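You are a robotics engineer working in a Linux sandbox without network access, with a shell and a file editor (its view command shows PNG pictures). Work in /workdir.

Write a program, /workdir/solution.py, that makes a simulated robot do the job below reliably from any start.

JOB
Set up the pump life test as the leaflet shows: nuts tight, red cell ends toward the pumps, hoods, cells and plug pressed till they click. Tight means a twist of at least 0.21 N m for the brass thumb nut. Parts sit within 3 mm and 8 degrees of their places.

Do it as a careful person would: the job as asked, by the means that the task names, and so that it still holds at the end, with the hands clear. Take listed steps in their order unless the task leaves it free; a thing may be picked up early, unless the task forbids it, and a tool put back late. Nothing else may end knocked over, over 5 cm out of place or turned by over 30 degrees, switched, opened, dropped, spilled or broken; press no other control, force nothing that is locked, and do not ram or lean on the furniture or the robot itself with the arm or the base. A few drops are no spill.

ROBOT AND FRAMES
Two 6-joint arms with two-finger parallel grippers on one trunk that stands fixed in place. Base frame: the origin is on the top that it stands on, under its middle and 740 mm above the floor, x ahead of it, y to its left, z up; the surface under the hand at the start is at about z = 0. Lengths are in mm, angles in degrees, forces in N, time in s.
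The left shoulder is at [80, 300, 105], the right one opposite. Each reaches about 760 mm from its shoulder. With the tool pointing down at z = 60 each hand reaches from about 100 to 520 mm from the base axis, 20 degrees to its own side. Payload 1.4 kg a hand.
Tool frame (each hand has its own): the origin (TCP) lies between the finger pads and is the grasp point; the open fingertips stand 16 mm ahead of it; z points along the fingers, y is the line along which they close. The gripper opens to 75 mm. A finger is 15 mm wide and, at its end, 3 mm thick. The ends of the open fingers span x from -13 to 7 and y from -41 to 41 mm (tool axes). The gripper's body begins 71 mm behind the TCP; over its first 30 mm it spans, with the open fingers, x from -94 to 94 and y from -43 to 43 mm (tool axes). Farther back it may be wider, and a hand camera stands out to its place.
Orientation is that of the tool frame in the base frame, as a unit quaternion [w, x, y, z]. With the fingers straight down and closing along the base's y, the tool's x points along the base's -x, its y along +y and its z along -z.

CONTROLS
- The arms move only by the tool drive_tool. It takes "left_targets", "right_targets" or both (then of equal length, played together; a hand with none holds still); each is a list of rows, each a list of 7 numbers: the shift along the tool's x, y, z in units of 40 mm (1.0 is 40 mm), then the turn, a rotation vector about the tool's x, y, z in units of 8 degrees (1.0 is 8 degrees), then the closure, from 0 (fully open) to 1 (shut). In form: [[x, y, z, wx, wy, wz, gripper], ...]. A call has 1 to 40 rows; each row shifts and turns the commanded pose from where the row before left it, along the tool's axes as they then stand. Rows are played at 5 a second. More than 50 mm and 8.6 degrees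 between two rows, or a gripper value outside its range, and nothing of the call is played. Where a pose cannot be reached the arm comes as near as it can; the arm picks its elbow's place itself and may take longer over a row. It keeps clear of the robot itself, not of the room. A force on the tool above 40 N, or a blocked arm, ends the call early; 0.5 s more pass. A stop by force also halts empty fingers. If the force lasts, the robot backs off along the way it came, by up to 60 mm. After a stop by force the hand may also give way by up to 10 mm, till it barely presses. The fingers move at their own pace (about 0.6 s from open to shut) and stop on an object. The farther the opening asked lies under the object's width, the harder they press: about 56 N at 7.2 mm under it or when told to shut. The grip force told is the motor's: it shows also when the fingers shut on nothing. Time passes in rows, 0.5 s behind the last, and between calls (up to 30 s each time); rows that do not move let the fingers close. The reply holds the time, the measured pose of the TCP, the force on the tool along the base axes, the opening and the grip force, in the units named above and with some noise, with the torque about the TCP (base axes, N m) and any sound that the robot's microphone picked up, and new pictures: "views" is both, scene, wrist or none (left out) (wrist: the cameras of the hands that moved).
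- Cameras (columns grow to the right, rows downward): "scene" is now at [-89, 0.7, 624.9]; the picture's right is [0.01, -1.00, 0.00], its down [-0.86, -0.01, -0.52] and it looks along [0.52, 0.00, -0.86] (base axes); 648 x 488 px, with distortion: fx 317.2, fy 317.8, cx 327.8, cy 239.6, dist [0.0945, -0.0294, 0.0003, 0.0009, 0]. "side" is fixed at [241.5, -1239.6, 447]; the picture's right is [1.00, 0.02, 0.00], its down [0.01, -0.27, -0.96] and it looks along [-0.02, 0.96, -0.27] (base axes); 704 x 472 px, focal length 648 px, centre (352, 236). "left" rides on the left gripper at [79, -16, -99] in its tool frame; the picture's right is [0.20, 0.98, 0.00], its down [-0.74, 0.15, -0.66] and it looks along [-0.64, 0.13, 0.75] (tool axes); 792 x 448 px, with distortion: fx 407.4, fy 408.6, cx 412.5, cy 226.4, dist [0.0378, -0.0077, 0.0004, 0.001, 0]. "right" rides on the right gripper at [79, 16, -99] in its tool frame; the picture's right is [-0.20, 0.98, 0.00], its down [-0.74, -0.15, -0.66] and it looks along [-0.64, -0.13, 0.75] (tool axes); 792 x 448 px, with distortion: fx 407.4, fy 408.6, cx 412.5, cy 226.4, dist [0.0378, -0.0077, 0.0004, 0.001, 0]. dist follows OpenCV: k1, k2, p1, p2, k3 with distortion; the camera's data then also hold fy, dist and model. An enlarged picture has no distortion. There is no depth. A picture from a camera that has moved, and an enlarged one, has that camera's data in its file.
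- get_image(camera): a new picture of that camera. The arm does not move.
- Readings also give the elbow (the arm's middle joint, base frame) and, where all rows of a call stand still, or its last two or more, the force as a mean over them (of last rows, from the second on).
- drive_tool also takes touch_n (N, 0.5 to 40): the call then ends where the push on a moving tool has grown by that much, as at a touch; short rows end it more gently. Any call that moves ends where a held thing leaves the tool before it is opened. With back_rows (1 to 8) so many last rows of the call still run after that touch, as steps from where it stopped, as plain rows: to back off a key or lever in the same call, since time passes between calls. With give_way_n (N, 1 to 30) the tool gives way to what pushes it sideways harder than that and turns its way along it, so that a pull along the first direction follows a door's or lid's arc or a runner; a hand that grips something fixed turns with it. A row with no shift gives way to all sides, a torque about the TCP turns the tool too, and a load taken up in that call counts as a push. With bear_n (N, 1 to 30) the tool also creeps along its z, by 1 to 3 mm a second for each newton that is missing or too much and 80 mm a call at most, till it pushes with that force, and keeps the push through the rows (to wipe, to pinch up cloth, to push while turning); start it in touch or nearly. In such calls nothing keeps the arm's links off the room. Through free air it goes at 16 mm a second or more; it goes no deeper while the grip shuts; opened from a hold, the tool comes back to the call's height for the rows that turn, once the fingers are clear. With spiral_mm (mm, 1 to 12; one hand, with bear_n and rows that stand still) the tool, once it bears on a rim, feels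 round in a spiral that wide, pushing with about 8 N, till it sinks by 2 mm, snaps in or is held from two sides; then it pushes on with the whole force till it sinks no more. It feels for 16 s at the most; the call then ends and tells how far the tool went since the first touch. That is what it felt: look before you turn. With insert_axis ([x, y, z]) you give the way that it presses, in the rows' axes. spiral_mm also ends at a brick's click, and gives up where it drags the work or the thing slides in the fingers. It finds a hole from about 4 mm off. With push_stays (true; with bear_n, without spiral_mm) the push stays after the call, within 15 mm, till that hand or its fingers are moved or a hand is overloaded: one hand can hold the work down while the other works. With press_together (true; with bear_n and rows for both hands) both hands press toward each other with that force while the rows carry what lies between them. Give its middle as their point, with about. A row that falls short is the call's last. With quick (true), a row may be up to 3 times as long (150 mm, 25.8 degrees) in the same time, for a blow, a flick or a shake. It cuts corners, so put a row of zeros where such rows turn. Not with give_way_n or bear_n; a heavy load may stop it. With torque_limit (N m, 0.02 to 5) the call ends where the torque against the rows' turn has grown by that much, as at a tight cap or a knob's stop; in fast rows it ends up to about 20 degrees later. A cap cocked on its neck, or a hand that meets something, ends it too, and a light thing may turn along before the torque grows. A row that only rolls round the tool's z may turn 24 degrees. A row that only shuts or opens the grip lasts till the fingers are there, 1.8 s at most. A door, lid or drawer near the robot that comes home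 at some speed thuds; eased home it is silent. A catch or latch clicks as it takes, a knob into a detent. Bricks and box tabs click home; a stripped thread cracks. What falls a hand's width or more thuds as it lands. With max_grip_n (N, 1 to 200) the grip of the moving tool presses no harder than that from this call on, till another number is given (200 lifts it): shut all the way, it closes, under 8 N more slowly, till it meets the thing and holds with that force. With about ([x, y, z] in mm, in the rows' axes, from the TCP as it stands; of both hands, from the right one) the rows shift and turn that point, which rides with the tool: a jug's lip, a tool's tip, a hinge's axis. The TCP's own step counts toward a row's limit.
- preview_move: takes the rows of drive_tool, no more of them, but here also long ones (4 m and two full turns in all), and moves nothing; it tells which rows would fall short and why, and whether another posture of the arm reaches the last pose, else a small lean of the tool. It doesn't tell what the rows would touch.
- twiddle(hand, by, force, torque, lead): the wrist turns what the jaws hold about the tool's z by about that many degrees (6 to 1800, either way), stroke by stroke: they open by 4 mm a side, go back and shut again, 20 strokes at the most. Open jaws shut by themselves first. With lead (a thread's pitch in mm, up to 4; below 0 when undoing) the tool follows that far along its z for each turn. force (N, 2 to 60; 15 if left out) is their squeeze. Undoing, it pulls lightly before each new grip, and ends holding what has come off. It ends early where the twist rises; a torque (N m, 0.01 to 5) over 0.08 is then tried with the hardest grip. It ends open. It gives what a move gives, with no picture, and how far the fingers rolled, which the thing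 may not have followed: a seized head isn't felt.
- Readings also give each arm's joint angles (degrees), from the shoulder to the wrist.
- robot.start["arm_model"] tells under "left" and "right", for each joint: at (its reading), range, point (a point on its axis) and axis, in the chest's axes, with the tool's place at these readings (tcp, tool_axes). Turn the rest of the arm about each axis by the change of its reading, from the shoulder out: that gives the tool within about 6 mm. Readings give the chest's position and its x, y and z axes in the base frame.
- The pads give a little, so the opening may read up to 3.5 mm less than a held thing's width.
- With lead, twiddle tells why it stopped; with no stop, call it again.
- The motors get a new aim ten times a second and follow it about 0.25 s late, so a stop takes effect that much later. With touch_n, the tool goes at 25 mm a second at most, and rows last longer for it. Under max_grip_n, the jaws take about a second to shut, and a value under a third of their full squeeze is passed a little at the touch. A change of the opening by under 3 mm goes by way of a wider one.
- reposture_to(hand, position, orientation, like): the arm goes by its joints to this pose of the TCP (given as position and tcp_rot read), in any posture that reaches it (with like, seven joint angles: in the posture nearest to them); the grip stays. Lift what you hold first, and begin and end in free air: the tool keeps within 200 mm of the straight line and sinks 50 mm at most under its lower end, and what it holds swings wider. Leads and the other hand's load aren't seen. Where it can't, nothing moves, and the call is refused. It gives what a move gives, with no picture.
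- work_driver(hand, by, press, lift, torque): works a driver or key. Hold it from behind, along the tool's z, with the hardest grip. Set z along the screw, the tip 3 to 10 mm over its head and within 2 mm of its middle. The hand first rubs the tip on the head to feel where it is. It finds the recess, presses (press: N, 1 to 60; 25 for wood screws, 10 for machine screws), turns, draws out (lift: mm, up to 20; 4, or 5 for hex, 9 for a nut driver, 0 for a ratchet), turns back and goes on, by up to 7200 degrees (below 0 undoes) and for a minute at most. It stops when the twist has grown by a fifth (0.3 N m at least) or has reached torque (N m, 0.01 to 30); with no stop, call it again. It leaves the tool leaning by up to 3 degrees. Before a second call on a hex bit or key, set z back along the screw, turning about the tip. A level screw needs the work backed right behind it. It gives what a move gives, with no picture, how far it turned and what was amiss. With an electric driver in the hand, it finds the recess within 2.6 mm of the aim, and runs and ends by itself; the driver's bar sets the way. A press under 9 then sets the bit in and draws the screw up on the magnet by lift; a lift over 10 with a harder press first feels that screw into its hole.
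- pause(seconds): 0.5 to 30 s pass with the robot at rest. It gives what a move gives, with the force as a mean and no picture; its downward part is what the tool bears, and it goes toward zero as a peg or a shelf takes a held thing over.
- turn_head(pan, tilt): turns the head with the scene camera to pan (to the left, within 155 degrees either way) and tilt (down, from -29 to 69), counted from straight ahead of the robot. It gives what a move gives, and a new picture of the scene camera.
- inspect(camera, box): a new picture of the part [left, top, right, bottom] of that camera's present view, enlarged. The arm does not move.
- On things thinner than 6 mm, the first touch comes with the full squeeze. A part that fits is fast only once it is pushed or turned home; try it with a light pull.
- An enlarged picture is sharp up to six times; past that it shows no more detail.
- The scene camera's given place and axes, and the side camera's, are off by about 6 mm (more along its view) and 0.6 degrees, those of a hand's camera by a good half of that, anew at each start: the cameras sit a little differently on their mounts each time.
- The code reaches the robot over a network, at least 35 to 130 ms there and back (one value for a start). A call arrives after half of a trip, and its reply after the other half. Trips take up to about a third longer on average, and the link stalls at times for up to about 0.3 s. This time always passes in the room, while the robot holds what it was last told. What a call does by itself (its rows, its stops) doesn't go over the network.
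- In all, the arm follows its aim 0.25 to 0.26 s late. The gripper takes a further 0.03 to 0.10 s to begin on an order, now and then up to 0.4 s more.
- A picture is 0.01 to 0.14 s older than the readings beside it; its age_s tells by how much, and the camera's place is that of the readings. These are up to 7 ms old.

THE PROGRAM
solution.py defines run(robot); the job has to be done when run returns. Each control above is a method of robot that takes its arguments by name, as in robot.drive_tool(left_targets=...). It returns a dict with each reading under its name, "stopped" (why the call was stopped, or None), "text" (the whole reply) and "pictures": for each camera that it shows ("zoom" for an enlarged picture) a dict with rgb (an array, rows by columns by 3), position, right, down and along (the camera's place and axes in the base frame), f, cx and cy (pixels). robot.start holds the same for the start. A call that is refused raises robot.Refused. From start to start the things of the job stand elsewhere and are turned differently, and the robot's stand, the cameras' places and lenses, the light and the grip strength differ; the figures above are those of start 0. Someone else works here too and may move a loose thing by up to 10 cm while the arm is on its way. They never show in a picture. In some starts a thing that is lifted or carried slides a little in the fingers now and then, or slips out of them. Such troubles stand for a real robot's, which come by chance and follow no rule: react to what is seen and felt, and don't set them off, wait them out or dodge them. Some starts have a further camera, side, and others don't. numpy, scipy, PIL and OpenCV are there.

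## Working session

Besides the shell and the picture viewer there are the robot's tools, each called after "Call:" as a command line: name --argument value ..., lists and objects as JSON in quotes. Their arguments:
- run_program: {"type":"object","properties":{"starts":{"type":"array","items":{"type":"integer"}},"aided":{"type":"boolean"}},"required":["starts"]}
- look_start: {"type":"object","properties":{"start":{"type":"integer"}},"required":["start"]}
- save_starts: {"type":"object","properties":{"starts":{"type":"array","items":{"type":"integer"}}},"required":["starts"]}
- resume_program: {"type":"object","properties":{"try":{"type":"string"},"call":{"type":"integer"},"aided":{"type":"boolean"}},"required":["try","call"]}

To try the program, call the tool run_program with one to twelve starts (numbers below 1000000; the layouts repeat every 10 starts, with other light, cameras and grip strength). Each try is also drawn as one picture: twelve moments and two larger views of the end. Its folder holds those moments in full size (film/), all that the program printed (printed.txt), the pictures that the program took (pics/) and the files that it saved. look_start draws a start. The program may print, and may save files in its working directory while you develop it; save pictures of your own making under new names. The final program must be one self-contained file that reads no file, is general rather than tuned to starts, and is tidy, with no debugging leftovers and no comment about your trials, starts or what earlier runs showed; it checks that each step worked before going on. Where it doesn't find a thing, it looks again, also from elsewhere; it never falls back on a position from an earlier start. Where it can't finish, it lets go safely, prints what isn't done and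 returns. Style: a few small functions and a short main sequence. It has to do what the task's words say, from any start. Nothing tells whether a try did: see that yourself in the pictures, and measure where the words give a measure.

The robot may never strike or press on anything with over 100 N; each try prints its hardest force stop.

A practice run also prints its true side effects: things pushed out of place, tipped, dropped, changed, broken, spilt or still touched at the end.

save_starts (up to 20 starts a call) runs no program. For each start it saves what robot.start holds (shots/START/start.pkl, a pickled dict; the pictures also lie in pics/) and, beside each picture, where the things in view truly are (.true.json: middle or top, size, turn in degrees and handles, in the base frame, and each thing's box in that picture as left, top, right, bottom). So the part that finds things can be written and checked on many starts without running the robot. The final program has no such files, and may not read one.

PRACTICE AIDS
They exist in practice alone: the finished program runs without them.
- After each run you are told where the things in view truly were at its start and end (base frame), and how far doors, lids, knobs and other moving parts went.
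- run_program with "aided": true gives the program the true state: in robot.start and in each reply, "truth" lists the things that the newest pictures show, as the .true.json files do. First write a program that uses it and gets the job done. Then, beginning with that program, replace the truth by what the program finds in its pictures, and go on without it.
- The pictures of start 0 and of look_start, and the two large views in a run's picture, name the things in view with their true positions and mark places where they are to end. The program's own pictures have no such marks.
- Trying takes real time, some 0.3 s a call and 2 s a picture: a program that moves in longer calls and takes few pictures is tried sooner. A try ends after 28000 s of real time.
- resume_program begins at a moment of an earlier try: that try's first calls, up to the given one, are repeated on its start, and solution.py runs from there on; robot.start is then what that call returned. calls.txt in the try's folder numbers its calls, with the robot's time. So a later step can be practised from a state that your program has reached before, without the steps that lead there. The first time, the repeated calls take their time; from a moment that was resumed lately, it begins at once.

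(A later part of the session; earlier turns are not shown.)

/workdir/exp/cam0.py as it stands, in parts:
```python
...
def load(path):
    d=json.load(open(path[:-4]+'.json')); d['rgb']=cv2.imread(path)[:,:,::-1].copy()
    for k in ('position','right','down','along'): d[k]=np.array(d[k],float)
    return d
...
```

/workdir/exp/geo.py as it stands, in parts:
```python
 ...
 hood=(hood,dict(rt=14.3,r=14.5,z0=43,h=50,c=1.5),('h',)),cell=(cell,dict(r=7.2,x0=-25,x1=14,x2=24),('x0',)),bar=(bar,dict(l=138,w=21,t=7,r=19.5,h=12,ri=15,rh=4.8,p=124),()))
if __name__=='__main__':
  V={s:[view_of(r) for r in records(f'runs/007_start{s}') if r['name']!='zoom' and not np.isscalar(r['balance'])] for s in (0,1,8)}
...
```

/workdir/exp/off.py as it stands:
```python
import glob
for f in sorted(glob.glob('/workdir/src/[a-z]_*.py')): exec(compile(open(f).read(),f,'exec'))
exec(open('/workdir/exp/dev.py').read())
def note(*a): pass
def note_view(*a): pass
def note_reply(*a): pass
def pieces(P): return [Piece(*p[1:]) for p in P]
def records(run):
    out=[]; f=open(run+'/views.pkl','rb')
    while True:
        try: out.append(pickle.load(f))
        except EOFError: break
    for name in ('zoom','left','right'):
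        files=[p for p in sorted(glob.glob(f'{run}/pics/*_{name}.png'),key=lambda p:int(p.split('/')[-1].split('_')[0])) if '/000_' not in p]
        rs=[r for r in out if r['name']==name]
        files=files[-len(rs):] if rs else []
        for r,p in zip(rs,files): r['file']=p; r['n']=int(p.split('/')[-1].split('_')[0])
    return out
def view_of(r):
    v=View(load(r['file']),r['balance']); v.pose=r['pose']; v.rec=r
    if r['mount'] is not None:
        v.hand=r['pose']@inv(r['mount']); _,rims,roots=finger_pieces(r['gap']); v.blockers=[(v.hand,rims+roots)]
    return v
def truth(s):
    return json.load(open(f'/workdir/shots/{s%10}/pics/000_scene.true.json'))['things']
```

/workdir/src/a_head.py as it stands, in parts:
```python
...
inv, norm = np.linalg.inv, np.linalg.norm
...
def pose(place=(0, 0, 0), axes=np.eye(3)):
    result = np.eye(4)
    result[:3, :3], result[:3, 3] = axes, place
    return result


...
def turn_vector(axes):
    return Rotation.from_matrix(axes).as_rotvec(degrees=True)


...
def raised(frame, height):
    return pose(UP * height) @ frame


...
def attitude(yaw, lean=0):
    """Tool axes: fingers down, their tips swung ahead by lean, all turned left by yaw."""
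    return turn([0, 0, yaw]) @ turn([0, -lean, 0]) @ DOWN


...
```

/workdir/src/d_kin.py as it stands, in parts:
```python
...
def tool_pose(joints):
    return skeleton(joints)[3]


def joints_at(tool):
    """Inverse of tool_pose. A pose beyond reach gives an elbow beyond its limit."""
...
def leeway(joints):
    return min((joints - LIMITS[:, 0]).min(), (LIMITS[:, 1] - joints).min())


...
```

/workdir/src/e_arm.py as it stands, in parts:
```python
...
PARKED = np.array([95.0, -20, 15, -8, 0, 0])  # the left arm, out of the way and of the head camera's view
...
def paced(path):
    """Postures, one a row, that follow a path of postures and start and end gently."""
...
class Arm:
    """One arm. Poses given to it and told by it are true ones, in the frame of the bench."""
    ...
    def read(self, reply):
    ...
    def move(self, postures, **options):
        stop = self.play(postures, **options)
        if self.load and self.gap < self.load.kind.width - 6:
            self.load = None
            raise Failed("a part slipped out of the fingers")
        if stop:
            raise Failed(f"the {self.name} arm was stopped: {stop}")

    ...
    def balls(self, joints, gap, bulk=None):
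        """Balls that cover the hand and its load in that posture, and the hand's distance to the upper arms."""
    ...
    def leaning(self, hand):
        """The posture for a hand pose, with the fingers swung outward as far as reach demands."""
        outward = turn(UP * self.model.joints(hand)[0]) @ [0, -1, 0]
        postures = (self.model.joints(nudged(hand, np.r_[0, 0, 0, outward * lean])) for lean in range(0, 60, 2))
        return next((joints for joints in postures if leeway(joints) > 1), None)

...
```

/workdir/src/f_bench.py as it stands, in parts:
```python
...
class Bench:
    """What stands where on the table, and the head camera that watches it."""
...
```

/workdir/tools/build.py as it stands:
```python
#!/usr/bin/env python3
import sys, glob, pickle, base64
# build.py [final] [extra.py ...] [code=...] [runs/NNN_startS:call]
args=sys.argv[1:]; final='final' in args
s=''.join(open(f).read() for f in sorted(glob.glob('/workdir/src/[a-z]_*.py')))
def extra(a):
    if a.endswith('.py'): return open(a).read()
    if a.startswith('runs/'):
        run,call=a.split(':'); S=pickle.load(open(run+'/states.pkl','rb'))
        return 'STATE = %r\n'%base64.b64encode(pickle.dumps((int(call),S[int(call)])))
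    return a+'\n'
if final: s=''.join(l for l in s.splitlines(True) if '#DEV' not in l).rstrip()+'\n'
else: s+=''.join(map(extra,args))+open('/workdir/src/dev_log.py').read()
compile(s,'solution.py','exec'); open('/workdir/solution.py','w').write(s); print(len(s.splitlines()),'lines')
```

Call:
run_program --starts '[200,201,205]'

```text
start 200: the program ran to its end; ended at 1404 s after 757 calls; force stops 0; side effects: none; picture: runs/015_start200/film.png
truly, at the start (base frame, mm): clamp bar middle [470.0, -3.0, 20.0], turned -89.0 degrees; contact socket middle [166.0, 268.0, 13.0], turned -88.0 degrees; green-banded pump middle [390.0, 275.0, 55.0], turned -90.0 degrees; contact socket middle [151.0, 137.0, 13.0], turned -119.0 degrees; green-banded pump middle [450.0, 275.0, 55.0], turned -20.0 degrees; contact socket middle [300.0, 299.0, 13.0], turned -96.0 degrees; green-banded pump middle [390.0, 215.0, 55.0], turned 50.0 degrees; contact socket middle [294.0, 186.0, 13.0], turned -80.0 degrees; green-banded pump middle [450.0, 215.0, 55.0], turned 120.0 degrees; blue battery cell middle [450.0, -198.0, 13.0], turned -90.0 degrees; mist hood middle [119.0, -139.0, 25.0], turned -59.0 degrees; blue battery cell middle [450.0, -244.0, 13.0], turned 90.0 degrees; mist hood middle [174.0, -175.0, 25.0], turned -73.0 degrees; blue battery cell middle [450.0, -290.0, 13.0], turned 90.0 degrees; mist hood middle [288.0, -196.0, 25.0], turned -112.0 degrees; blue battery cell middle [450.0, -336.0, 13.0], turned -90.0 degrees
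truly, at the end (base frame, mm): clamp bar middle [349.0, -4.0, 86.0], turned -90.0 degrees; contact socket middle [349.0, 70.0, 25.0], turned 150.0 degrees; green-banded pump middle [349.0, -79.0, 65.0], turned -134.0 degrees; contact socket middle [349.0, 20.0, 25.0], turned -133.0 degrees; green-banded pump middle [349.0, 21.0, 65.0], turned -88.0 degrees; contact socket middle [349.0, -80.0, 25.0], turned 179.0 degrees; green-banded pump middle [351.0, -31.0, 65.0], turned -9.0 degrees; contact socket middle [350.0, -31.0, 25.0], turned -115.0 degrees; green-banded pump middle [349.0, 69.0, 65.0], turned 65.0 degrees; blue battery cell middle [274.0, 20.0, 22.0], turned -90.0 degrees; mist hood middle [349.0, 71.0, 112.0], turned -58.0 degrees; blue battery cell middle [274.0, -80.0, 22.0], turned -90.0 degrees; mist hood middle [349.0, -29.0, 112.0], turned -49.0 degrees; blue battery cell middle [274.0, -30.0, 22.0], turned -90.0 degrees; mist hood middle [349.0, 21.0, 112.0], turned -91.0 degrees; blue battery cell middle [274.0, 70.0, 22.0], turned -90.0 degrees
Not done: nut the left arm has no free way
While withdrawing, the left arm was stopped: left hand out of reach, approached as far as the arm can.
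While withdrawing, the left arm was stopped: left hand out of reach, approached as far as the arm can.
While withdrawing, the left arm was stopped: left hand out of reach, approached as far as the arm can.
While withdrawing, the left arm was stopped: left hand out of reach, approached as far as the arm can.
While withdrawing, the left arm was stopped: left hand out of reach, approached as far as the arm can.
While withdrawing, the left arm was stopped: left hand out of reach, approached as far as the arm can.
While withdrawing, the left arm was stopped: left hand out of reach, approached as far as the arm can.
While withdrawing, the left arm was stopped: left hand out of reach, approached as far as the arm can.
While withdrawing, the left arm was stopped: left hand out of reach, approached as far as the arm can.
While withdrawing, the left arm was stopped: left hand out of reach, approached as far as the arm can.
While withdrawing, the left arm was stopped: left hand out of reach, approached as far as the arm can.
While withdrawing, the left arm was stopped: left hand out of reach, approached as far as the arm can.

start 201: the program ran to its end; ended at 1691 s after 940 calls; force stops 0; side effects: none; picture: runs/015_start201/film.png
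truly, at the start (base frame, mm): clamp bar middle [420.0, 45.0, 20.0], turned -90.0 degrees; contact socket middle [137.0, 330.0, 13.0], turned -82.0 degrees; green-banded pump middle [340.0, 325.0, 55.0], turned -90.0 degrees; contact socket middle [131.0, 213.0, 13.0], turned -100.0 degrees; green-banded pump middle [400.0, 325.0, 55.0], turned -20.0 degrees; contact socket middle [194.0, 246.0, 13.0], turned -68.0 degrees; green-banded pump middle [340.0, 265.0, 55.0], turned 50.0 degrees; contact socket middle [267.0, 269.0, 13.0], turned -95.0 degrees; green-banded pump middle [400.0, 265.0, 55.0], turned 120.0 degrees; blue battery cell middle [400.0, -148.0, 13.0], turned -90.0 degrees; mist hood middle [148.0, -124.0, 25.0], turned -82.0 degrees; blue battery cell middle [400.0, -194.0, 13.0], turned 90.0 degrees; mist hood middle [151.0, -254.0, 25.0], turned -53.0 degrees; blue battery cell middle [403.0, -255.0, 13.0], turned 90.0 degrees; mist hood middle [154.0, -180.0, 25.0], turned -86.0 degrees; blue battery cell middle [400.0, -286.0, 13.0], turned -90.0 degrees
truly, at the end (base frame, mm): clamp bar middle [300.0, 44.0, 86.0], turned -90.0 degrees; contact socket middle [137.0, 330.0, 13.0], turned -82.0 degrees; green-banded pump middle [300.0, -31.0, 65.0], turned -153.0 degrees; contact socket middle [301.0, 69.0, 25.0], turned -144.0 degrees; green-banded pump middle [300.0, 69.0, 65.0], turned -97.0 degrees; contact socket middle [299.0, 19.0, 25.0], turned -150.0 degrees; green-banded pump middle [299.0, 19.0, 65.0], turned -10.0 degrees; contact socket middle [300.0, -31.0, 25.0], turned 173.0 degrees; green-banded pump middle [283.0, 96.0, 32.0], turned 45.0 degrees; blue battery cell middle [224.0, 70.0, 22.0], turned -90.0 degrees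; mist hood middle [300.0, 119.0, 111.0], turned -41.0 degrees; blue battery cell middle [224.0, -30.0, 22.0], turned -90.0 degrees; mist hood middle [300.0, -31.0, 112.0], turned 32.0 degrees; blue battery cell middle [224.0, 20.0, 22.0], turned -90.0 degrees; mist hood middle [300.0, 19.0, 112.0], turned -57.0 degrees; blue battery cell middle [224.0, 120.0, 22.0], turned -90.0 degrees
Not done: socket the left arm was stopped: left hand out of reach, approached as far as the arm can
Not done: nut no loose nut was found

start 205: the program ran to its end; ended at 1399 s after 775 calls; force stops 0; side effects: none; picture: runs/015_start205/film.png
truly, at the start (base frame, mm): clamp bar middle [470.0, 45.0, 20.0], turned -90.0 degrees; contact socket middle [154.0, 260.0, 13.0], turned -80.0 degrees; green-banded pump middle [390.0, 325.0, 55.0], turned -90.0 degrees; contact socket middle [178.0, 147.0, 13.0], turned -76.0 degrees; green-banded pump middle [450.0, 325.0, 55.0], turned -20.0 degrees; contact socket middle [222.0, 313.0, 13.0], turned -51.0 degrees; green-banded pump middle [390.0, 265.0, 55.0], turned 50.0 degrees; contact socket middle [294.0, 294.0, 13.0], turned -68.0 degrees; green-banded pump middle [450.0, 265.0, 55.0], turned 120.0 degrees; blue battery cell middle [450.0, -148.0, 13.0], turned -90.0 degrees; mist hood middle [109.0, -60.0, 25.0], turned -58.0 degrees; blue battery cell middle [451.0, -213.0, 13.0], turned 90.0 degrees; mist hood middle [127.0, -223.0, 25.0], turned -59.0 degrees; blue battery cell middle [450.0, -240.0, 13.0], turned 90.0 degrees; mist hood middle [360.0, -166.0, 25.0], turned -68.0 degrees; blue battery cell middle [450.0, -286.0, 13.0], turned -90.0 degrees
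truly, at the end (base frame, mm): clamp bar middle [350.0, 44.0, 86.0], turned -90.0 degrees; contact socket middle [350.0, 121.0, 25.0], turned 175.0 degrees; green-banded pump middle [349.0, 20.0, 65.0], turned -120.0 degrees; contact socket middle [349.0, 20.0, 25.0], turned -93.0 degrees; green-banded pump middle [350.0, 121.0, 65.0], turned -44.0 degrees; contact socket middle [350.0, 70.0, 25.0], turned -134.0 degrees; green-banded pump middle [348.0, -31.0, 65.0], turned 8.0 degrees; contact socket middle [349.0, -30.0, 25.0], turned -157.0 degrees; green-banded pump middle [349.0, 71.0, 65.0], turned 91.0 degrees; blue battery cell middle [274.0, 70.0, 22.0], turned -90.0 degrees; mist hood middle [350.0, 119.0, 111.0], turned -15.0 degrees; blue battery cell middle [274.0, -30.0, 22.0], turned -90.0 degrees; mist hood middle [350.0, -31.0, 111.0], turned -148.0 degrees; blue battery cell middle [274.0, 20.0, 22.0], turned -90.0 degrees; mist hood middle [350.0, 19.0, 111.0], turned -48.0 degrees; blue battery cell middle [274.0, 120.0, 22.0], turned -90.0 degrees
```

```bash
cd /workdir && for s in 200 201 205; do echo == $s; grep -E "FAILED|GIVEUP|ALLDONE|CRASH|END" runs/015_start$s/log.txt | cut -c1-230 | awk '!/withdraw the/ || c++<2'; done
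```

```text
== 200
[143 232s 224r] FAILED the left arm was stopped: left hand out of reach, approached as far as the arm can ['fit_all', 'carry_out', 'pick', 'reach', 'travel', 'move']
[151 249s 239r] FAILED the left arm was stopped: left hand out of reach, approached as far as the arm can ['fit_all', 'carry_out', 'pick', 'reach', 'travel', 'move']
[431 800s 817r] FAILED the left arm was stopped: stopped in row 12 (left hand): the held thing left the tool; the commanded pose is now the measured one ['fit_all', 'carry_out', 'seat', 'screw', 'wind']
[445 824s 844r] FAILED the right arm was stopped: right hand out of reach, approached as far as the arm can ['fit_all', 'carry_out', 'pick', 'reach', 'swing_out', 'move']
[456 846s 865r] FAILED the right arm was stopped: right hand out of reach, approached as far as the arm can ['fit_all', 'carry_out', 'pick', 'reach', 'travel', 'move']
[467 868s 886r] FAILED the right arm was stopped: right hand out of reach, approached as far as the arm can ['fit_all', 'carry_out', 'pick', 'reach', 'travel', 'move']
[477 881s 903r] FAILED the left arm has no free way ['fit_all', 'carry_out', 'pick', 'reach', 'travel']
[479 889s 907r] GIVEUP nut the left arm has no free way
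[480 897s 913r] FAILED the left arm was stopped: left hand out of reach, approached as far as the arm can ['fit_all', 'carry_out', 'pick', 'reach', 'travel', 'move']
[481 898s 914r] FAILED withdraw the left arm was stopped: left hand out of reach, approached as far as the arm can
[482 899s 915r] FAILED withdraw the left arm was stopped: left hand out of reach, approached as far as the arm can
[487 900s 919r] FAILED no loose hood was found ['fit_all', 'next_move']
[494 905s 924r] FAILED no loose hood was found ['fit_all', 'next_move']
[528 961s 980r] FAILED no loose hood was found ['fit_all', 'next_move']
[757 1404s 1415r] ALLDONE {'nut': 2}
[757 1404s 1415r] END
== 201
[66 101s 99r] FAILED the socket is no longer where it was ['fit_all', 'carry_out', 'pick', 'refind']
[139 218s 221r] FAILED the left arm has no free way ['fit_all', 'carry_out', 'pick', 'reach', 'travel']
[147 244s 244r] FAILED the left arm was stopped: left hand out of reach, approached as far as the arm can ['fit_all', 'carry_out', 'pick', 'reach', 'travel', 'move']
[155 263s 268r] FAILED the left arm was stopped: left hand out of reach, approached as far as the arm can ['fit_all', 'carry_out', 'pick', 'reach', 'travel', 'move']
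[163 281s 292r] FAILED the left arm was stopped: left hand out of reach, approached as far as the arm can ['fit_all', 'carry_out', 'pick', 'reach', 'travel', 'move']
[167 289s 299r] GIVEUP socket the left arm was stopped: left hand out of reach, approached as far as the arm can
[515 972s 1036r] FAILED the right arm was stopped: stopped in row 16 (right hand): the held thing left the tool; the commanded pose is now the measured one ['fit_all', 'carry_out', 'seat', 'screw', 'wind']
[524 984s 1049r] FAILED no loose nut was found ['fit_all', 'next_move']
[529 988s 1055r] FAILED no loose nut was found ['fit_all', 'next_move']
[534 993s 1062r] FAILED no loose nut was found ['fit_all', 'next_move']
[539 997s 1070r] FAILED no loose nut was found ['fit_all', 'next_move']
[541 1002s 1072r] GIVEUP nut no loose nut was found
[736 1310s 1466r] FAILED the hood does not go into its place ['fit_all', 'carry_out', 'seat', 'insert']
[940 1691s 1772r] ALLDONE {'socket': 1, 'nut': 1}
[940 1691s 1772r] END
== 205
[168 255s 251r] FAILED the left arm was stopped: left hand out of reach, approached as far as the arm can ['fit_all', 'carry_out', 'pick', 'reach', 'travel', 'move']
[535 961s 1019r] FAILED the hood is no longer where it was ['fit_all', 'carry_out', 'pick', 'refind']
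[775 1399s 1467r] ALLDONE {}
[775 1399s 1467r] END
```

View /workdir/runs/015_start205/film.png

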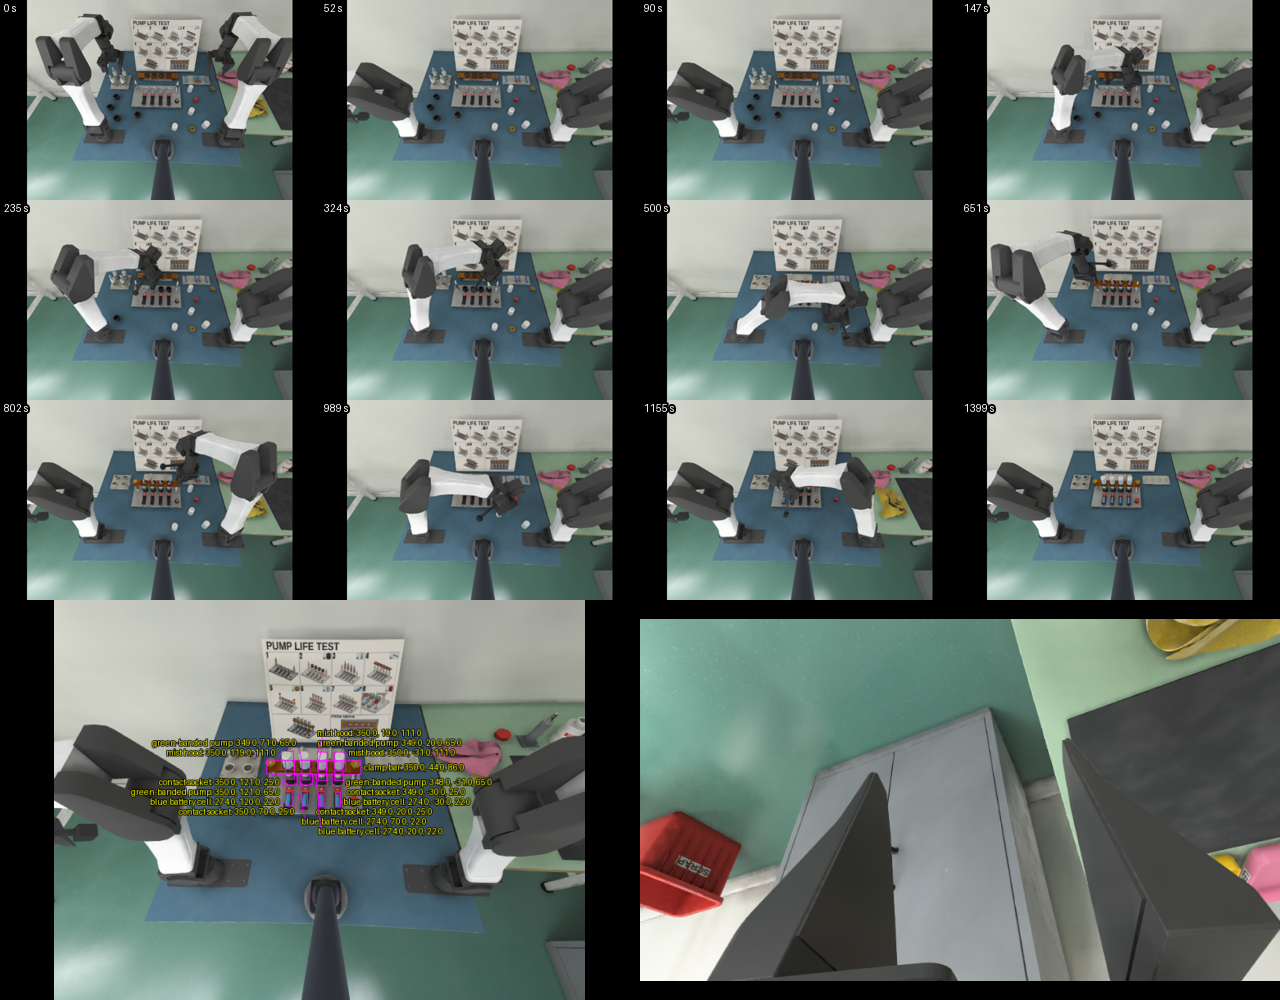

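```bash
cd /workdir && for s in 200 201 205; do echo == $s; grep -E -B2 "REPLY.*out of reach" runs/015_start$s/log.txt | grep -E "MOVE|travel|REPLY" | grep -v "^\[48[1-9]\|^\[49" | sed -e 's/hand out of reach, approached as far as the arm can//' | cut -c1-420 | head -24; done
```

```text
== 200
[142 227s 221r] MOVE socket left True 2.77 [161.26 261.73   0.  ] [346.13  63.76  12.  ] lean -0.0
[142 227s 222r] travel [ -2.04 -28.17  53.18 -24.67   0.02  41.01] rows 19 spare -0.94
[143 232s 224r]    REPLY {'left ': "row 18 (row 18: the arm would meet the robot's body; short by 4.0 mm and 0.0 degrees)"} F [0.5 1.9 1.6] M [ 0.01  0.08 -0.01] gap 74.9
[150 241s 236r] MOVE socket left True 4.98 [161.26 261.73   0.  ] [346.13  63.76  12.  ] lean -0.0
[150 241s 236r] travel [ -2.18 -28.1   53.15 -24.7    0.02  40.59] rows 11 spare 1.0
[151 249s 239r]    REPLY {'left ': "row 11 (row 11: the arm would meet the robot's body; short by 10.0 mm and 2.0 degrees)"} F [2.1 1.3 1. ] M [-0.02  0.   -0.02] gap 74.9
[442 814s 836r] travel [ 19.   -28.79  56.51 -26.06   0.21 -32.02] rows 13 spare 1.0
[445 824s 844r]    REPLY {'right ': "row 2 (row 2: the arm would meet the robot's body; short by 4.0 mm and 3.0 degrees)"} F [-1.1  0.6 -1.7] M [ 0.03 -0.05 -0.05] gap 74.9
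[455 838s 861r] MOVE nut right False 8.02 [ 138.01 -250.99    0.  ] [150.   0.   0.] lean -0.0
[455 838s 861r] travel [ 18.4  -29.05  56.64 -25.92   0.2  -33.74] rows 12 spare 1.0
[456 846s 865r]    REPLY {'right ': "row 12 (row 12: the arm would meet the robot's body; short by 15.0 mm and 4.0 degrees)"} F [-0.6 -0.9  0.3] M [0.04 0.02 0.04] gap 74.9
[466 859s 881r] MOVE nut right False 9.76 [ 138.02 -250.99    0.  ] [150.   0.   0.] lean -0.0
[466 859s 881r] travel [ 18.81 -28.86  56.55 -26.02   0.21 -32.56] rows 13 spare 1.0
[467 868s 886r]    REPLY {'right ': "row 13 (row 13: the arm would meet the robot's body; short by 10.0 mm and 3.0 degrees)"} F [ 2.  -1.6  1.4] M [-0.02  0.04  0.07] gap 74.9
[479 889s 908r] MOVE hood left True 1.6 [ 115.17 -145.09    0.  ] [346.13  63.76  87.  ] lean 22.0
[479 889s 909r] travel [-81.84  25.5   -5.84 -42.58  -2.25   1.72] rows 32 spare 1.0
[480 897s 913r]    REPLY {'left ': 'row 30 (row 30: the arm would meet the other arm; short by 6.0 mm and 1.0 degrees)'} F [ 0.2  2.7 -0.2] M [ 0.01  0.01 -0.01] gap 75.1
[480 897s 913r] FAILED the left arm was stopped: left  ['fit_all', 'carry_out', 'pick', 'reach', 'travel', 'move']
== 201
[146 234s 239r] MOVE socket left False 8.33 [136.07 321.76   0.  ] [225. 255.   0.] lean -30.0
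[146 234s 239r] travel [ 50.29  -2.1   47.27 -15.78  -7.45  17.68] rows 8 spare 1.0
[147 244s 244r]    REPLY {'left ': "row 6 (row 6: the arm would meet the robot's body; short by 10.0 mm and 2.0 degrees)"} F [-0.7  1.2  0.6] M [-0.03  0.04 -0.01] gap 75.0
[154 252s 261r] MOVE socket left True 10.6 [136.04 321.76   0.  ] [297.82 111.18  12.  ] lean -30.0
[154 252s 261r] travel [ 47.28  -1.2   46.51 -15.58  -6.6   16.01] rows 9 spare 1.0
[155 263s 268r]    REPLY {'left ': "row 7 (row 7: the arm would meet the robot's body; short by 12.0 mm and 3.0 degrees)"} F [-0.9  0.7  1.4] M [-0.05  0.02 -0.01] gap 75.0
[162 270s 285r] MOVE socket left False 12.77 [136.07 321.79   0.  ] [225. 255.   0.] lean -30.0
[162 270s 285r] travel [ 50.64  -2.2   47.36 -15.8   -7.54  17.86] rows 8 spare 1.0
[163 281s 292r]    REPLY {'left ': "row 6 (row 6: the arm would meet the robot's body; short by 11.0 mm and 2.0 degrees)"} F [0.  1.5 1.4] M [-0.01  0.   -0.01] gap 75.0
== 205
[167 251s 249r] MOVE socket left True 2.23 [148.54 255.88   0.  ] [344.5 116.7  12. ] lean 12.0
[167 251s 249r] travel [-19.25 -38.64  56.41 -24.52   5.92  34.42] rows 13 spare 1.0
[168 255s 251r]    REPLY {'left ': "row 13 (row 13: the arm would meet the robot's body; short by 16.0 mm and 0.0 degrees)"} F [ 0.3 -0.7  1.5] M [ 0.01  0.05 -0.05] gap 75.0
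```

```bash
cd /workdir && grep -B22 "FAILED.*held thing" runs/015_start200/log.txt | cut -c1-220; echo; grep -B12 "FAILED.*held thing" runs/015_start201/log.txt | cut -c1-220
```

```text
[383 688s 664r] stroke 2 16 False [ 1.7   0.49 18.99] [-0.03  0.06  0.05] [ 2.9 -0.7  4.2] 27.5
[386 693s 669r]   settle 0.85 [ 1.01  1.79 -1.01 -0.06 -0.18  0.96] [ 0.16 -0.31  0.59 -0.48 -0.04  0.61]
[388 701s 682r] stroke 3 16 False [ 3.16  1.11 18.32] [-0.14  0.01  0.04] [ 0.4 -0.3  2.9] 26.8
[391 706s 687r]   settle 0.61 [ 0.63  1.72  0.05 -0.12 -0.15  0.88] [ 0.16 -0.37  0.45 -0.26 -0.04  0.52]
[393 712s 694r] stroke 4 16 False [ 3.16  1.   18.  ] [-0.14 -0.07  0.1 ] [ 2.6 -1.4  0.6] 27.5
[396 717s 698r]   settle 0.92 [0.07 1.36 1.6  0.01 0.02 0.98] [ 0.04 -0.31 -0.    0.33  0.06  0.75]
[398 724s 708r] stroke 5 16 False [ 3.18  1.4  16.4 ] [-0.07  0.01  0.04] [ 3.3 -1.7  2.5] 26.8
[401 730s 713r]   settle 0.76 [ 1.57  1.59  0.21 -0.02 -0.25  0.96] [ 0.14 -0.24  0.22 -0.22  0.07  0.63]
[403 736s 721r] stroke 6 16 False [ 3.05  0.42 17.63] [-0.1   0.02  0.07] [ 3.2 -1.8  2.6] 27.5
[406 741s 726r]   settle 0.55 [ 0.55  1.24  0.64 -0.02 -0.08  0.92] [ 0.05 -0.27  0.17  0.01  0.01  0.68]
[408 748s 736r] stroke 7 16 False [ 3.08  0.99 17.  ] [-0.16  0.01  0.11] [1.3 0.  2.2] 26.8
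[411 753s 743r]   settle 0.83 [-0.96  1.15  1.32  0.04 -0.33  0.95] [-0.15 -0.76  0.6  -0.13  0.17  0.92]
[413 759s 758r] stroke 8 16 False [ 2.59  0.3  17.4 ] [0.12 0.11 0.09] [ 3.6 -1.9  4.1] 27.4
[416 765s 764r]   settle 1.13 [ 1.11  1.49  1.88  0.18 -0.28  0.85] [-0.   -0.28 -0.15  0.24  0.22  0.66]
[417 767s 766r]   settle 0.35 [-0.46  0.04  0.59  0.33  0.38  0.25] [-0.27  0.29 -0.55  0.74  0.15  0.35]
[419 773s 781r] stroke 9 16 False [ 2.17  0.39 18.  ] [0.06 0.17 0.05] [ 3.1 -3.   4.2] 26.8
[422 778s 788r]   settle 1.2 [ 1.96  0.43  1.97 -0.02 -0.41  0.44] [-0.03 -0.13 -0.32  0.06  0.12  0.29]
[423 780s 789r]   settle 0.24 [-0.35 -0.09  0.41  0.15  0.2   0.  ] [-0.22  0.16 -0.29  0.41  0.05  0.06]
[425 786s 800r] stroke 10 16 False [ 1.44  0.44 16.2 ] [-0.03  0.06  0.07] [ 2.5 -2.6  4.5] 27.5
[428 791s 806r]   settle 1.26 [ 1.67 -1.07  2.1  -0.01 -0.74  0.49] [-0.37 -0.34 -0.12 -0.24  0.23  0.67]
[429 793s 807r]   settle 0.85 [ 0.48 -1.01  1.52  0.04 -0.32 -0.16] [-0.23 -0.07 -0.3   0.08  0.17  0.05]
[431 800s 817r]    REPLY {'stopped': 'stopped in row 12 (left hand): the held thing left the tool; the commanded pose is now the measured one', 'stopped in row 12 (left hand)': 'the held thing left the tool; the commande
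[431 800s 817r] FAILED the left arm was stopped: stopped in row 12 (left hand): the held thing left the tool; the commanded pose is now the measured one ['fit_all', 'carry_out', 'seat', 'screw', 'wind']

[489 907s 958r] stroke 6 16 False [-0.85  3.06 19.84] [-0.06  0.08  0.08] [2.7 3.  3.3] 27.3
[492 912s 961r]   settle 0.85 [-0.97 -0.34 -1.55 -0.03  0.02  1.06] [-0.1  -0.34  0.74 -0.37 -0.07  0.97]
[494 919s 974r] stroke 7 16 False [-1.07  3.38 20.56] [-0.05 -0.18  0.05] [1.5 1.9 1.6] 26.7
[497 924s 979r]   settle 1.01 [-1.17  0.37 -1.84 -0.02  0.01  0.9 ] [ 0.01 -0.23  0.68 -0.43 -0.06  0.7 ]
[498 926s 981r]   settle 0.6 [ 1.3   1.11 -0.14  0.18 -0.55  0.28] [-0.06 -0.12  0.23 -0.62 -0.29  0.17]
[500 933s 992r] stroke 8 16 False [-1.09  2.33 18.63] [ 0.03 -0.14  0.05] [-0.5  0.1  0.6] 27.3
[503 938s 997r]   settle 0.34 [-0.88  0.36  0.16  0.29  0.15  1.1 ] [-0.2  -0.33  0.36 -0.09  0.24  1.11]
[505 945s 1009r] stroke 9 16 False [-0.65  2.1  18.91] [-0.05  0.02  0.18] [3.2 2.5 2.8] 27.3
[508 950s 1012r]   settle 0.39 [-0.58  0.26 -0.64  0.16  0.06  0.89] [-0.16 -0.22  0.43 -0.24  0.09  0.86]
[510 959s 1023r] stroke 10 16 False [-0.9   0.98 16.87] [ 0.04 -0.09  0.19] [ 1.5 -0.1  1.3] 27.0
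[513 964s 1027r]   settle 0.45 [-0.47  0.76 -0.66  0.18  0.18  0.96] [-0.17 -0.08  0.25 -0.14  0.19  0.94]
[515 972s 1036r]    REPLY {'stopped': 'stopped in row 16 (right hand): the held thing left the tool; the commanded pose is now the measured one', 'stopped in row 16 (right hand)': 'the held thing left the tool; the comma
[515 972s 1036r] FAILED the right arm was stopped: stopped in row 16 (right hand): the held thing left the tool; the commanded pose is now the measured one ['fit_all', 'carry_out', 'seat', 'screw', 'wind']
```

```bash
cd /workdir && grep "REPLY.*held thing" runs/015_start20[01]/log.txt | sed 's/.*} F/F/'; grep -E "stroke 1[0-9]|tighten|stroke 9" runs/015_start20[15]/log.txt | cut -c15-150; cat exp/self1.py | head -40; ls runs/015_start200/pics | sed -n '1,400p' | grep -n zoom | sed -n '10,22p' | tr '\n' ' '
```

```text
F [-0.4 -0.4 -0.2] M [-0.04  0.03 -0.04] gap 0.0
F [-0.5 -1.1 -0.5] M [-0.03 -0.06  0.01] gap 4.8
201/log.txt:[393 706s 741r] stroke 9 16 False [ 1.88  1.39 17.5 ] [0.   0.08 0.01] [ 4.  -2.4  4.7] 27.0
201/log.txt:[402 726s 765r] stroke 10 16 False [ 1.12  0.26 16.06] [ 0.02 -0.12  0.12] [ 1.8 -0.9  2.4] 27.0
201/log.txt:[407 737s 778r] stroke 11 16 False [ 1.42  0.48 15.78] [-0.04 -0.12  0.1 ] [ 2.  -2.5  1.4] 27.0
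201/log.txt:[413 750s 794r] stroke 12 16 False [ 1.62  0.76 15.44] [-0.06 -0.06  0.03] [ 1.2 -0.1 -0.8] 27.0
201/log.txt:[418 761s 808r] stroke 13 16 False [ 1.4   0.5  15.76] [-0.04 -0.04  0.07] [ 2.4 -1.6  1.5] 27.0
201/log.txt:[423 772s 820r] stroke 14 16 False [ 2.22  0.69 15.28] [-0.01 -0.05  0.1 ] [ 0.7 -0.9  2.7] 27.0
201/log.txt:[429 781s 831r] tighten 3 [0.16 0.   0.28] 26.4
201/log.txt:[430 782s 833r] tighten 6 [0.14 0.01 0.39] 26.4
201/log.txt:[431 784s 836r] tighten 9 [0.2  0.01 0.38] 26.4
201/log.txt:[432 785s 839r] tighten 12 [-0.08  0.    0.51] 26.4
201/log.txt:[505 945s 1009r] stroke 9 16 False [-0.65  2.1  18.91] [-0.05  0.02  0.18] [3.2 2.5 2.8] 27.3
201/log.txt:[510 959s 1023r] stroke 10 16 False [-0.9   0.98 16.87] [ 0.04 -0.09  0.19] [ 1.5 -0.1  1.3] 27.0
205/log.txt:[378 656s 668r] stroke 9 16 False [-0.13  0.81 19.45] [0.01 0.02 0.25] [ 2.2 -2.2  3.3] 27.2
205/log.txt:[384 670s 685r] stroke 10 16 False [ 0.96  1.65 16.6 ] [-0.09 -0.03  0.19] [ 2.4 -1.   1.5] 27.3
205/log.txt:[390 686s 704r] stroke 11 16 True [-0.03  0.47 16.78] [-0.05 -0.06  0.04] [ 0.1 -0.1  0.3] 26.9
205/log.txt:[397 697s 716r] tighten 3 [0.15 0.05 0.27] 26.5
205/log.txt:[398 698s 718r] tighten 6 [0.19 0.06 0.33] 26.5
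205/log.txt:[399 700s 720r] tighten 9 [0.24 0.07 0.37] 26.5
205/log.txt:[400 701s 722r] tighten 12 [ 0.14 -0.03  0.46] 26.5
205/log.txt:[401 702s 724r] tighten 15 [0.33 0.01 0.55] 26.5
205/log.txt:[488 873s 932r] stroke 9 16 False [-1.06  3.55 18.8 ] [-0.12  0.06  0.05] [2.9 3.1 4. ] 26.7
205/log.txt:[493 884s 947r] stroke 10 16 True [-4.9   5.72 17.11] [ 0.    0.1  -0.08] [-2.4 -1.3 -0.1] 27.3
205/log.txt:[500 895s 957r] tighten 3 [0.01 0.09 0.21] 26.3
205/log.txt:[501 896s 959r] tighten 6 [-0.04  0.14  0.37] 26.3
205/log.txt:[502 898s 961r] tighten 9 [0.01 0.17 0.42] 26.3
205/log.txt:[503 899s 963r] tighten 12 [0.01 0.15 0.51] 26.3
exec(open('/workdir/exp/off.py').read())
R=sum([pickle.load(open(f,'rb')) for f in glob.glob('runs/011_*/probe.pkl')],[])
ok=np.array(['every row' in t for r,q,t in R]); X=np.array([r for r,q,t in R])
def own(q,B):
    sh,el,_,T=skeleton(q); P=apply(T,B[:,:3]); out=[]
    for a,b in ((sh,el),(np.zeros(3),UP*60)):
        t=np.clip((P-a)@(b-a)/norm(b-a)**2,0,1)[:,None]; out.append(norm(P-a-t*(b-a),axis=1)-B[:,3])
    return np.array(out)
B=np.array([*[(x,y*s,z,r) for s in (1,-1) for x,y,z,r in ((0,39,12,48),(0,42,-25,51),(-45,44,-35,53),(-82,50,-54,59),(-10,60,-70,56),(-10,20,-73,56))],(70,17,-130,72)],float)
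D=np.array([own(q,B) for r,q,t in R]); m=D.min((1,2))
print(np.c_[X,m,ok,D.reshape(len(m),-1).argmin(1)][((m>0)!=ok)].round(0))
print('accepted margins',np.sort(m[ok])[:12].round(0),'refused',np.sort(m[~ok])[-12:].round(0))
m=D[:,0].min(1);print('only upper arm: refused',np.sort(m[~ok])[-12:].round(0))
18:013_zoom.png 77:177_zoom.json 78:177_zoom.png 79:178_zoom.json 80:178_zoom.png 81:179_zoom.json 82:179_zoom.png 83:186_zoom.json 84:186_zoom.png 85:187_zoom.json 86:187_zoom.png 87:188_zoom.json 88:188_zoom.png 
```

```bash
cd /workdir && ls exp; grep -l preview exp/*.py | xargs cat; python3 - <<'E'
import pickle,glob,collections,re
R=sum([pickle.load(open(f,'rb')) for f in glob.glob('runs/011_*/probe.pkl')],[])
print(len(R)); print([t for r,q,t in R if 'every row' not in t][0]); print(collections.Counter(m for r,q,t in R for m in set(re.findall(r'would meet[^;]*',t))))
E
```

```text
arm0.py
cam0.py
det.py
dev.py
fric.py
fric2.py
geo.py
geo2.py
geo3.py
geo4.py
kin0.py
nutrange.py
off.py
plan0.py
self0.py
self1.py
shapes0.py
survey.py
survey2.py
def run(robot):
    bench=Bench(robot); out={}; rng=np.random.default_rng(1)
    a=Arm(robot,bench,'right'); log=[]
    base=a.model.joints(pose([430,-260,95],attitude(0,26)))
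    a.move(paced([a.aim,base]))
    alt=lambda v:[x*(-1)**k for k,x in enumerate(v)]+[0]
    shapes=dict(A=alt(np.arange(9,0,-1)/9),B=alt(np.linspace(.7,.2,6)),C=alt(np.linspace(.7,.2,13)),D=alt(np.linspace(.5,.15,8)),E=list(np.repeat(alt(np.linspace(.6,.15,6)),2)))
    for n,sh in shapes.items():
        E=[]
        for k in range(10):
            q=base+rng.uniform(-.3,.3,6); a.move([q+WIGGLE*x for x in sh]); E.append(a.joints-q)
        note(n,np.mean(E,0),np.std(E,0))
    for s in (1,-1):
        E=[]
        for k in range(8):
            q=base+rng.uniform(-.3,.3,6); W=s*np.array([1,-1,1,-1,1,1]); a.move([q+W*x for x in (1,2,2,1.3,.65,0)]); E.append(a.joints-q)
        note('side',np.mean(E,0),np.std(E,0))
    # probe self collision
    a.move(paced([a.aim,np.array([0,-10,10,-20,0,0.])]))
    res=[]
    for k in range(70):
        while True:
            r=np.random.default_rng().uniform([55,10,-125,-35],[190,70,125,35])
            q=joints_at(pose([r[0],0,r[1]],attitude(r[2],r[3])))
            if leeway(q)>1: break
        step=inv(tool_pose(a.aim))@tool_pose(q)
        t=robot.preview_move(right_targets=[np.r_[step[:3,3]/40,turn_vector(step[:3,:3])/8,0].tolist()])['text']
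        res.append((r,q,t))
    pickle.dump(res,open('probe.pkl','wb'))
210
right hand would fall short: row 1 (row 1: the arm would meet the robot's body; short by 64.0 mm and 19.0 degrees; no clear posture reaches the last pose from here)
Counter({"would meet the robot's body": 105})
```

```bash
cd /workdir && cat > exp/self2.py <<'E'
def run(robot):
    bench=Bench(robot); rng=np.random.default_rng()
    L,a=arms=[Arm(robot,bench,n) for n in ('left','right')]
    for m in arms:
        m.move(paced([m.aim]+[m.leaning(raised(m.hand,h)) for h in (15,30,50,70)]))
        m.move(paced([m.aim,PARKED*[m.side,1,1,1,1,1]]))
    def probe(m,q):
        step=inv(tool_pose(m.aim))@tool_pose(q)
        return robot.preview_move(**{m.name+'_targets':[np.r_[step[:3,3]/40,turn_vector(step[:3,:3])/8,1-m.opening/75].tolist()]})['text']
    res=[]
    for gap in (75,38):
        L.opening=gap; L.move(paced([L.aim,np.array([0,-10,0,-20,0,0.])])); L.move([L.aim]*3)
        for k in range(450):
            while True:
                r=rng.uniform([65,5,-110,-50],[140,100,110,35])
                q=joints_at(pose([r[0],0,r[1]],attitude(r[2],r[3]))); q[0]+=rng.uniform(-60,40)
                if leeway(q)>1 and -10<L.balls(q,gap)[1]<45: break
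            res.append(('own',gap,r,q,probe(L,q)))
    L.opening=75; L.move(paced([L.aim,np.array([-55,10,-25,-15,0,0.])]))
    for k in range(450):
        while True:
            r=rng.uniform([90,-330,10,-170,-30],[260,-60,120,10,40])
            q=joints_at(inv(L.model.stand)@pose(r[:3],attitude(r[3],r[4])))
            if leeway(q)>1 and -25<L.balls(q,gap)[1]<35: break
        res.append(('other',75,r,q,probe(L,q)))
    pickle.dump(res,open('probe.pkl','wb'))
E
python3 tools/build.py exp/self2.py
```

```text
1453 lines
```

Call:
run_program --starts '[0]'

```text
start 0: the program ran to its end; ended at 186 s after 1359 calls; force stops 0; side effects: none; picture: runs/016_start0/film.png
truly, at the start (base frame, mm): clamp bar middle [470.0, -3.0, 20.0], turned -89.0 degrees; contact socket middle [166.0, 268.0, 13.0], turned -88.0 degrees; green-banded pump middle [390.0, 275.0, 55.0], turned -90.0 degrees; contact socket middle [151.0, 137.0, 13.0], turned -119.0 degrees; green-banded pump middle [450.0, 275.0, 55.0], turned -20.0 degrees; contact socket middle [300.0, 299.0, 13.0], turned -96.0 degrees; green-banded pump middle [390.0, 215.0, 55.0], turned 50.0 degrees; contact socket middle [294.0, 186.0, 13.0], turned -80.0 degrees; green-banded pump middle [450.0, 215.0, 55.0], turned 120.0 degrees; blue battery cell middle [450.0, -198.0, 13.0], turned -90.0 degrees; mist hood middle [119.0, -139.0, 25.0], turned -59.0 degrees; blue battery cell middle [450.0, -244.0, 13.0], turned 90.0 degrees; mist hood middle [174.0, -175.0, 25.0], turned -73.0 degrees; blue battery cell middle [450.0, -290.0, 13.0], turned 90.0 degrees; mist hood middle [288.0, -196.0, 25.0], turned -112.0 degrees; blue battery cell middle [450.0, -336.0, 13.0], turned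 -90.0 degrees
truly, at the end (base frame, mm): clamp bar middle [470.0, -3.0, 20.0], turned -89.0 degrees; contact socket middle [166.0, 268.0, 13.0], turned -88.0 degrees; green-banded pump middle [390.0, 275.0, 55.0], turned -90.0 degrees; contact socket middle [151.0, 137.0, 13.0], turned -119.0 degrees; green-banded pump middle [450.0, 275.0, 55.0], turned -20.0 degrees; contact socket middle [300.0, 299.0, 13.0], turned -96.0 degrees; green-banded pump middle [390.0, 215.0, 55.0], turned 50.0 degrees; contact socket middle [294.0, 186.0, 13.0], turned -80.0 degrees; green-banded pump middle [450.0, 215.0, 55.0], turned 120.0 degrees; blue battery cell middle [450.0, -198.0, 13.0], turned -90.0 degrees; mist hood middle [119.0, -139.0, 25.0], turned -59.0 degrees; blue battery cell middle [450.0, -244.0, 13.0], turned 90.0 degrees; mist hood middle [174.0, -175.0, 25.0], turned -73.0 degrees; blue battery cell middle [450.0, -290.0, 13.0], turned 90.0 degrees; mist hood middle [288.0, -196.0, 25.0], turned -112.0 degrees; blue battery cell middle [450.0, -336.0, 13.0], turned -90.0 degrees
```

```bash
cd /workdir && cat > exp/self3.py <<'E'
exec(open('/workdir/exp/off.py').read())
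import re,collections
R=pickle.load(open('runs/016_start0/probe.pkl','rb'))+[('own',75,r,q,t) for f in glob.glob('runs/011_*/probe.pkl') for r,q,t in pickle.load(open(f,'rb')) for q in [q*[-1,1,1,1,-1,-1]] for r in [r*[1,1,-1,1]]]
def lab(t): return 1 if 'every row' in t else 0 if 'no clear posture' in t else 2
if __name__=='__main__' and len(sys.argv)>1:
  print(collections.Counter((k,g,re.sub(r'[-\d.]+','#',t)[-110:]) for k,g,r,q,t in R))
  for gap in (75,38):
    S=[(r,lab(t)) for k,g,r,q,t in R if k=='own' and g==gap]; X=np.array([s[0] for s in S]); y=np.array([s[1] for s in S])
    print('gap',gap,'(max refused radius / min accepted radius)')
    for l0,l1 in ((-50,-35),(-35,-20),(-20,-5),(-5,10),(10,35)):
        print(l0,l1,end=': ')
        for y0,y1 in ((0,20),(20,50),(50,110)):
            for z0,z1 in ((0,35),(35,70),(70,100)):
                m=(X[:,3]>l0)&(X[:,3]<l1)&(abs(X[:,2])>y0)&(abs(X[:,2])<y1)&(X[:,1]>z0)&(X[:,1]<z1)
                print('%3.0f/%3.0f'%(X[m&(y!=1),0].max(initial=0),X[m&(y==1),0].min(initial=999)),end=' ')
            print(end='| ')
        print()
E
python3 exp/self3.py x
```

```text
Counter({('own', 75, 'every row is in reach'): 390, ('own', 38, 'every row is in reach'): 362, ('other', 75, 'every row is in reach'): 247, ('own', 75, 'osture reaches the last pose from here; it does with the tool turned by [#, #, #] degrees about the base axes)'): 177, ('other', 75, 'osture reaches the last pose from here; it does with the tool turned by [#, #, #] degrees about the base axes)'): 157, ('own', 75, "rm would meet the robot's body; short by # mm and # degrees; no clear posture reaches the last pose from here)"): 85, ('own', 38, 'osture reaches the last pose from here; it does with the tool turned by [#, #, #] degrees about the base axes)'):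 68, ('other', 75, "rm would meet the robot's body; short by # mm and # degrees; no clear posture reaches the last pose from here)"): 27, ('other', 75, 'e arm would meet the other arm; short by # mm and # degrees; no clear posture reaches the last pose from here)'): 17, ('own', 38, "rm would meet the robot's body; short by # mm and # degrees; no clear posture reaches the last pose from here)"): 12, ('own', 75, 'its end (# is at the shoulder); short by # mm and # degrees; another posture of the arm reaches the last pose)'): 5, ('own', 38, 'its end (# is at the shoulder); short by # mm and # degrees; another posture of the arm reaches the last pose)'): 4, ('own', 38, "rm would meet the robot's body; short by # mm and # degrees; another posture of the arm reaches the last pose)"): 3, ('own', 75, 'its end (# is at the shoulder); short by # mm and # degrees; no clear posture reaches the last pose from here)'): 2, ('other', 75, 'e arm would meet the other arm; short by # mm and # degrees; another posture of the arm reaches the last pose)'): 2, ('own', 75, "rm would meet the robot's body; short by # mm and # degrees; another posture of the arm reaches the last pose)"): 1, ('own', 38, 'its end (# is at the shoulder); short by # mm and # degrees; no clear posture reaches the last pose from here)'): 1})
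gap 75 (max refused radius / min accepted radius)
-50 -35:  91/ 81  93/ 82 107/126 | 116/ 85  79/ 82 120/999 | 136/ 85 132/ 93 139/103 | 
-35 -20: 102/108  83/109  85/ 75 | 107/ 82  94/ 78  92/ 82 | 117/104 104/ 97 131/ 96 | 
-20 -5: 124/122 134/104 103/107 | 131/104 108/ 93  87/ 87 | 130/ 82 127/114 119/108 | 
-5 10: 148/166 137/160 137/136 | 141/128  95/ 87  83/ 86 | 134/131 129/129 114/114 | 
10 35: 162/999 162/181  90/999 | 149/107 135/115 113/ 90 | 133/128 134/126 127/117 | 
gap 38 (max refused radius / min accepted radius)
-50 -35:  89/100  80/ 85 125/ 96 | 101/ 76  81/ 71 113/ 96 | 121/ 67 130/ 86 139/ 94 | 
-35 -20: 107/ 94  95/ 86  95/ 79 | 116/ 88  88/101  77/ 85 | 114/ 87  81/ 78   0/ 94 | 
-20 -5: 137/138   0/120   0/ 97 | 133/ 91 124/ 90  87/ 97 | 119/103   0/103  83/105 | 
-5 10:   0/999 131/118   0/102 | 134/ 97 133/ 98 128/111 | 114/108  99/111   0/105 | 
10 35:   0/999   0/999   0/999 | 137/103 100/119 128/ 90 | 139/119 112/113   0/110 | 
```

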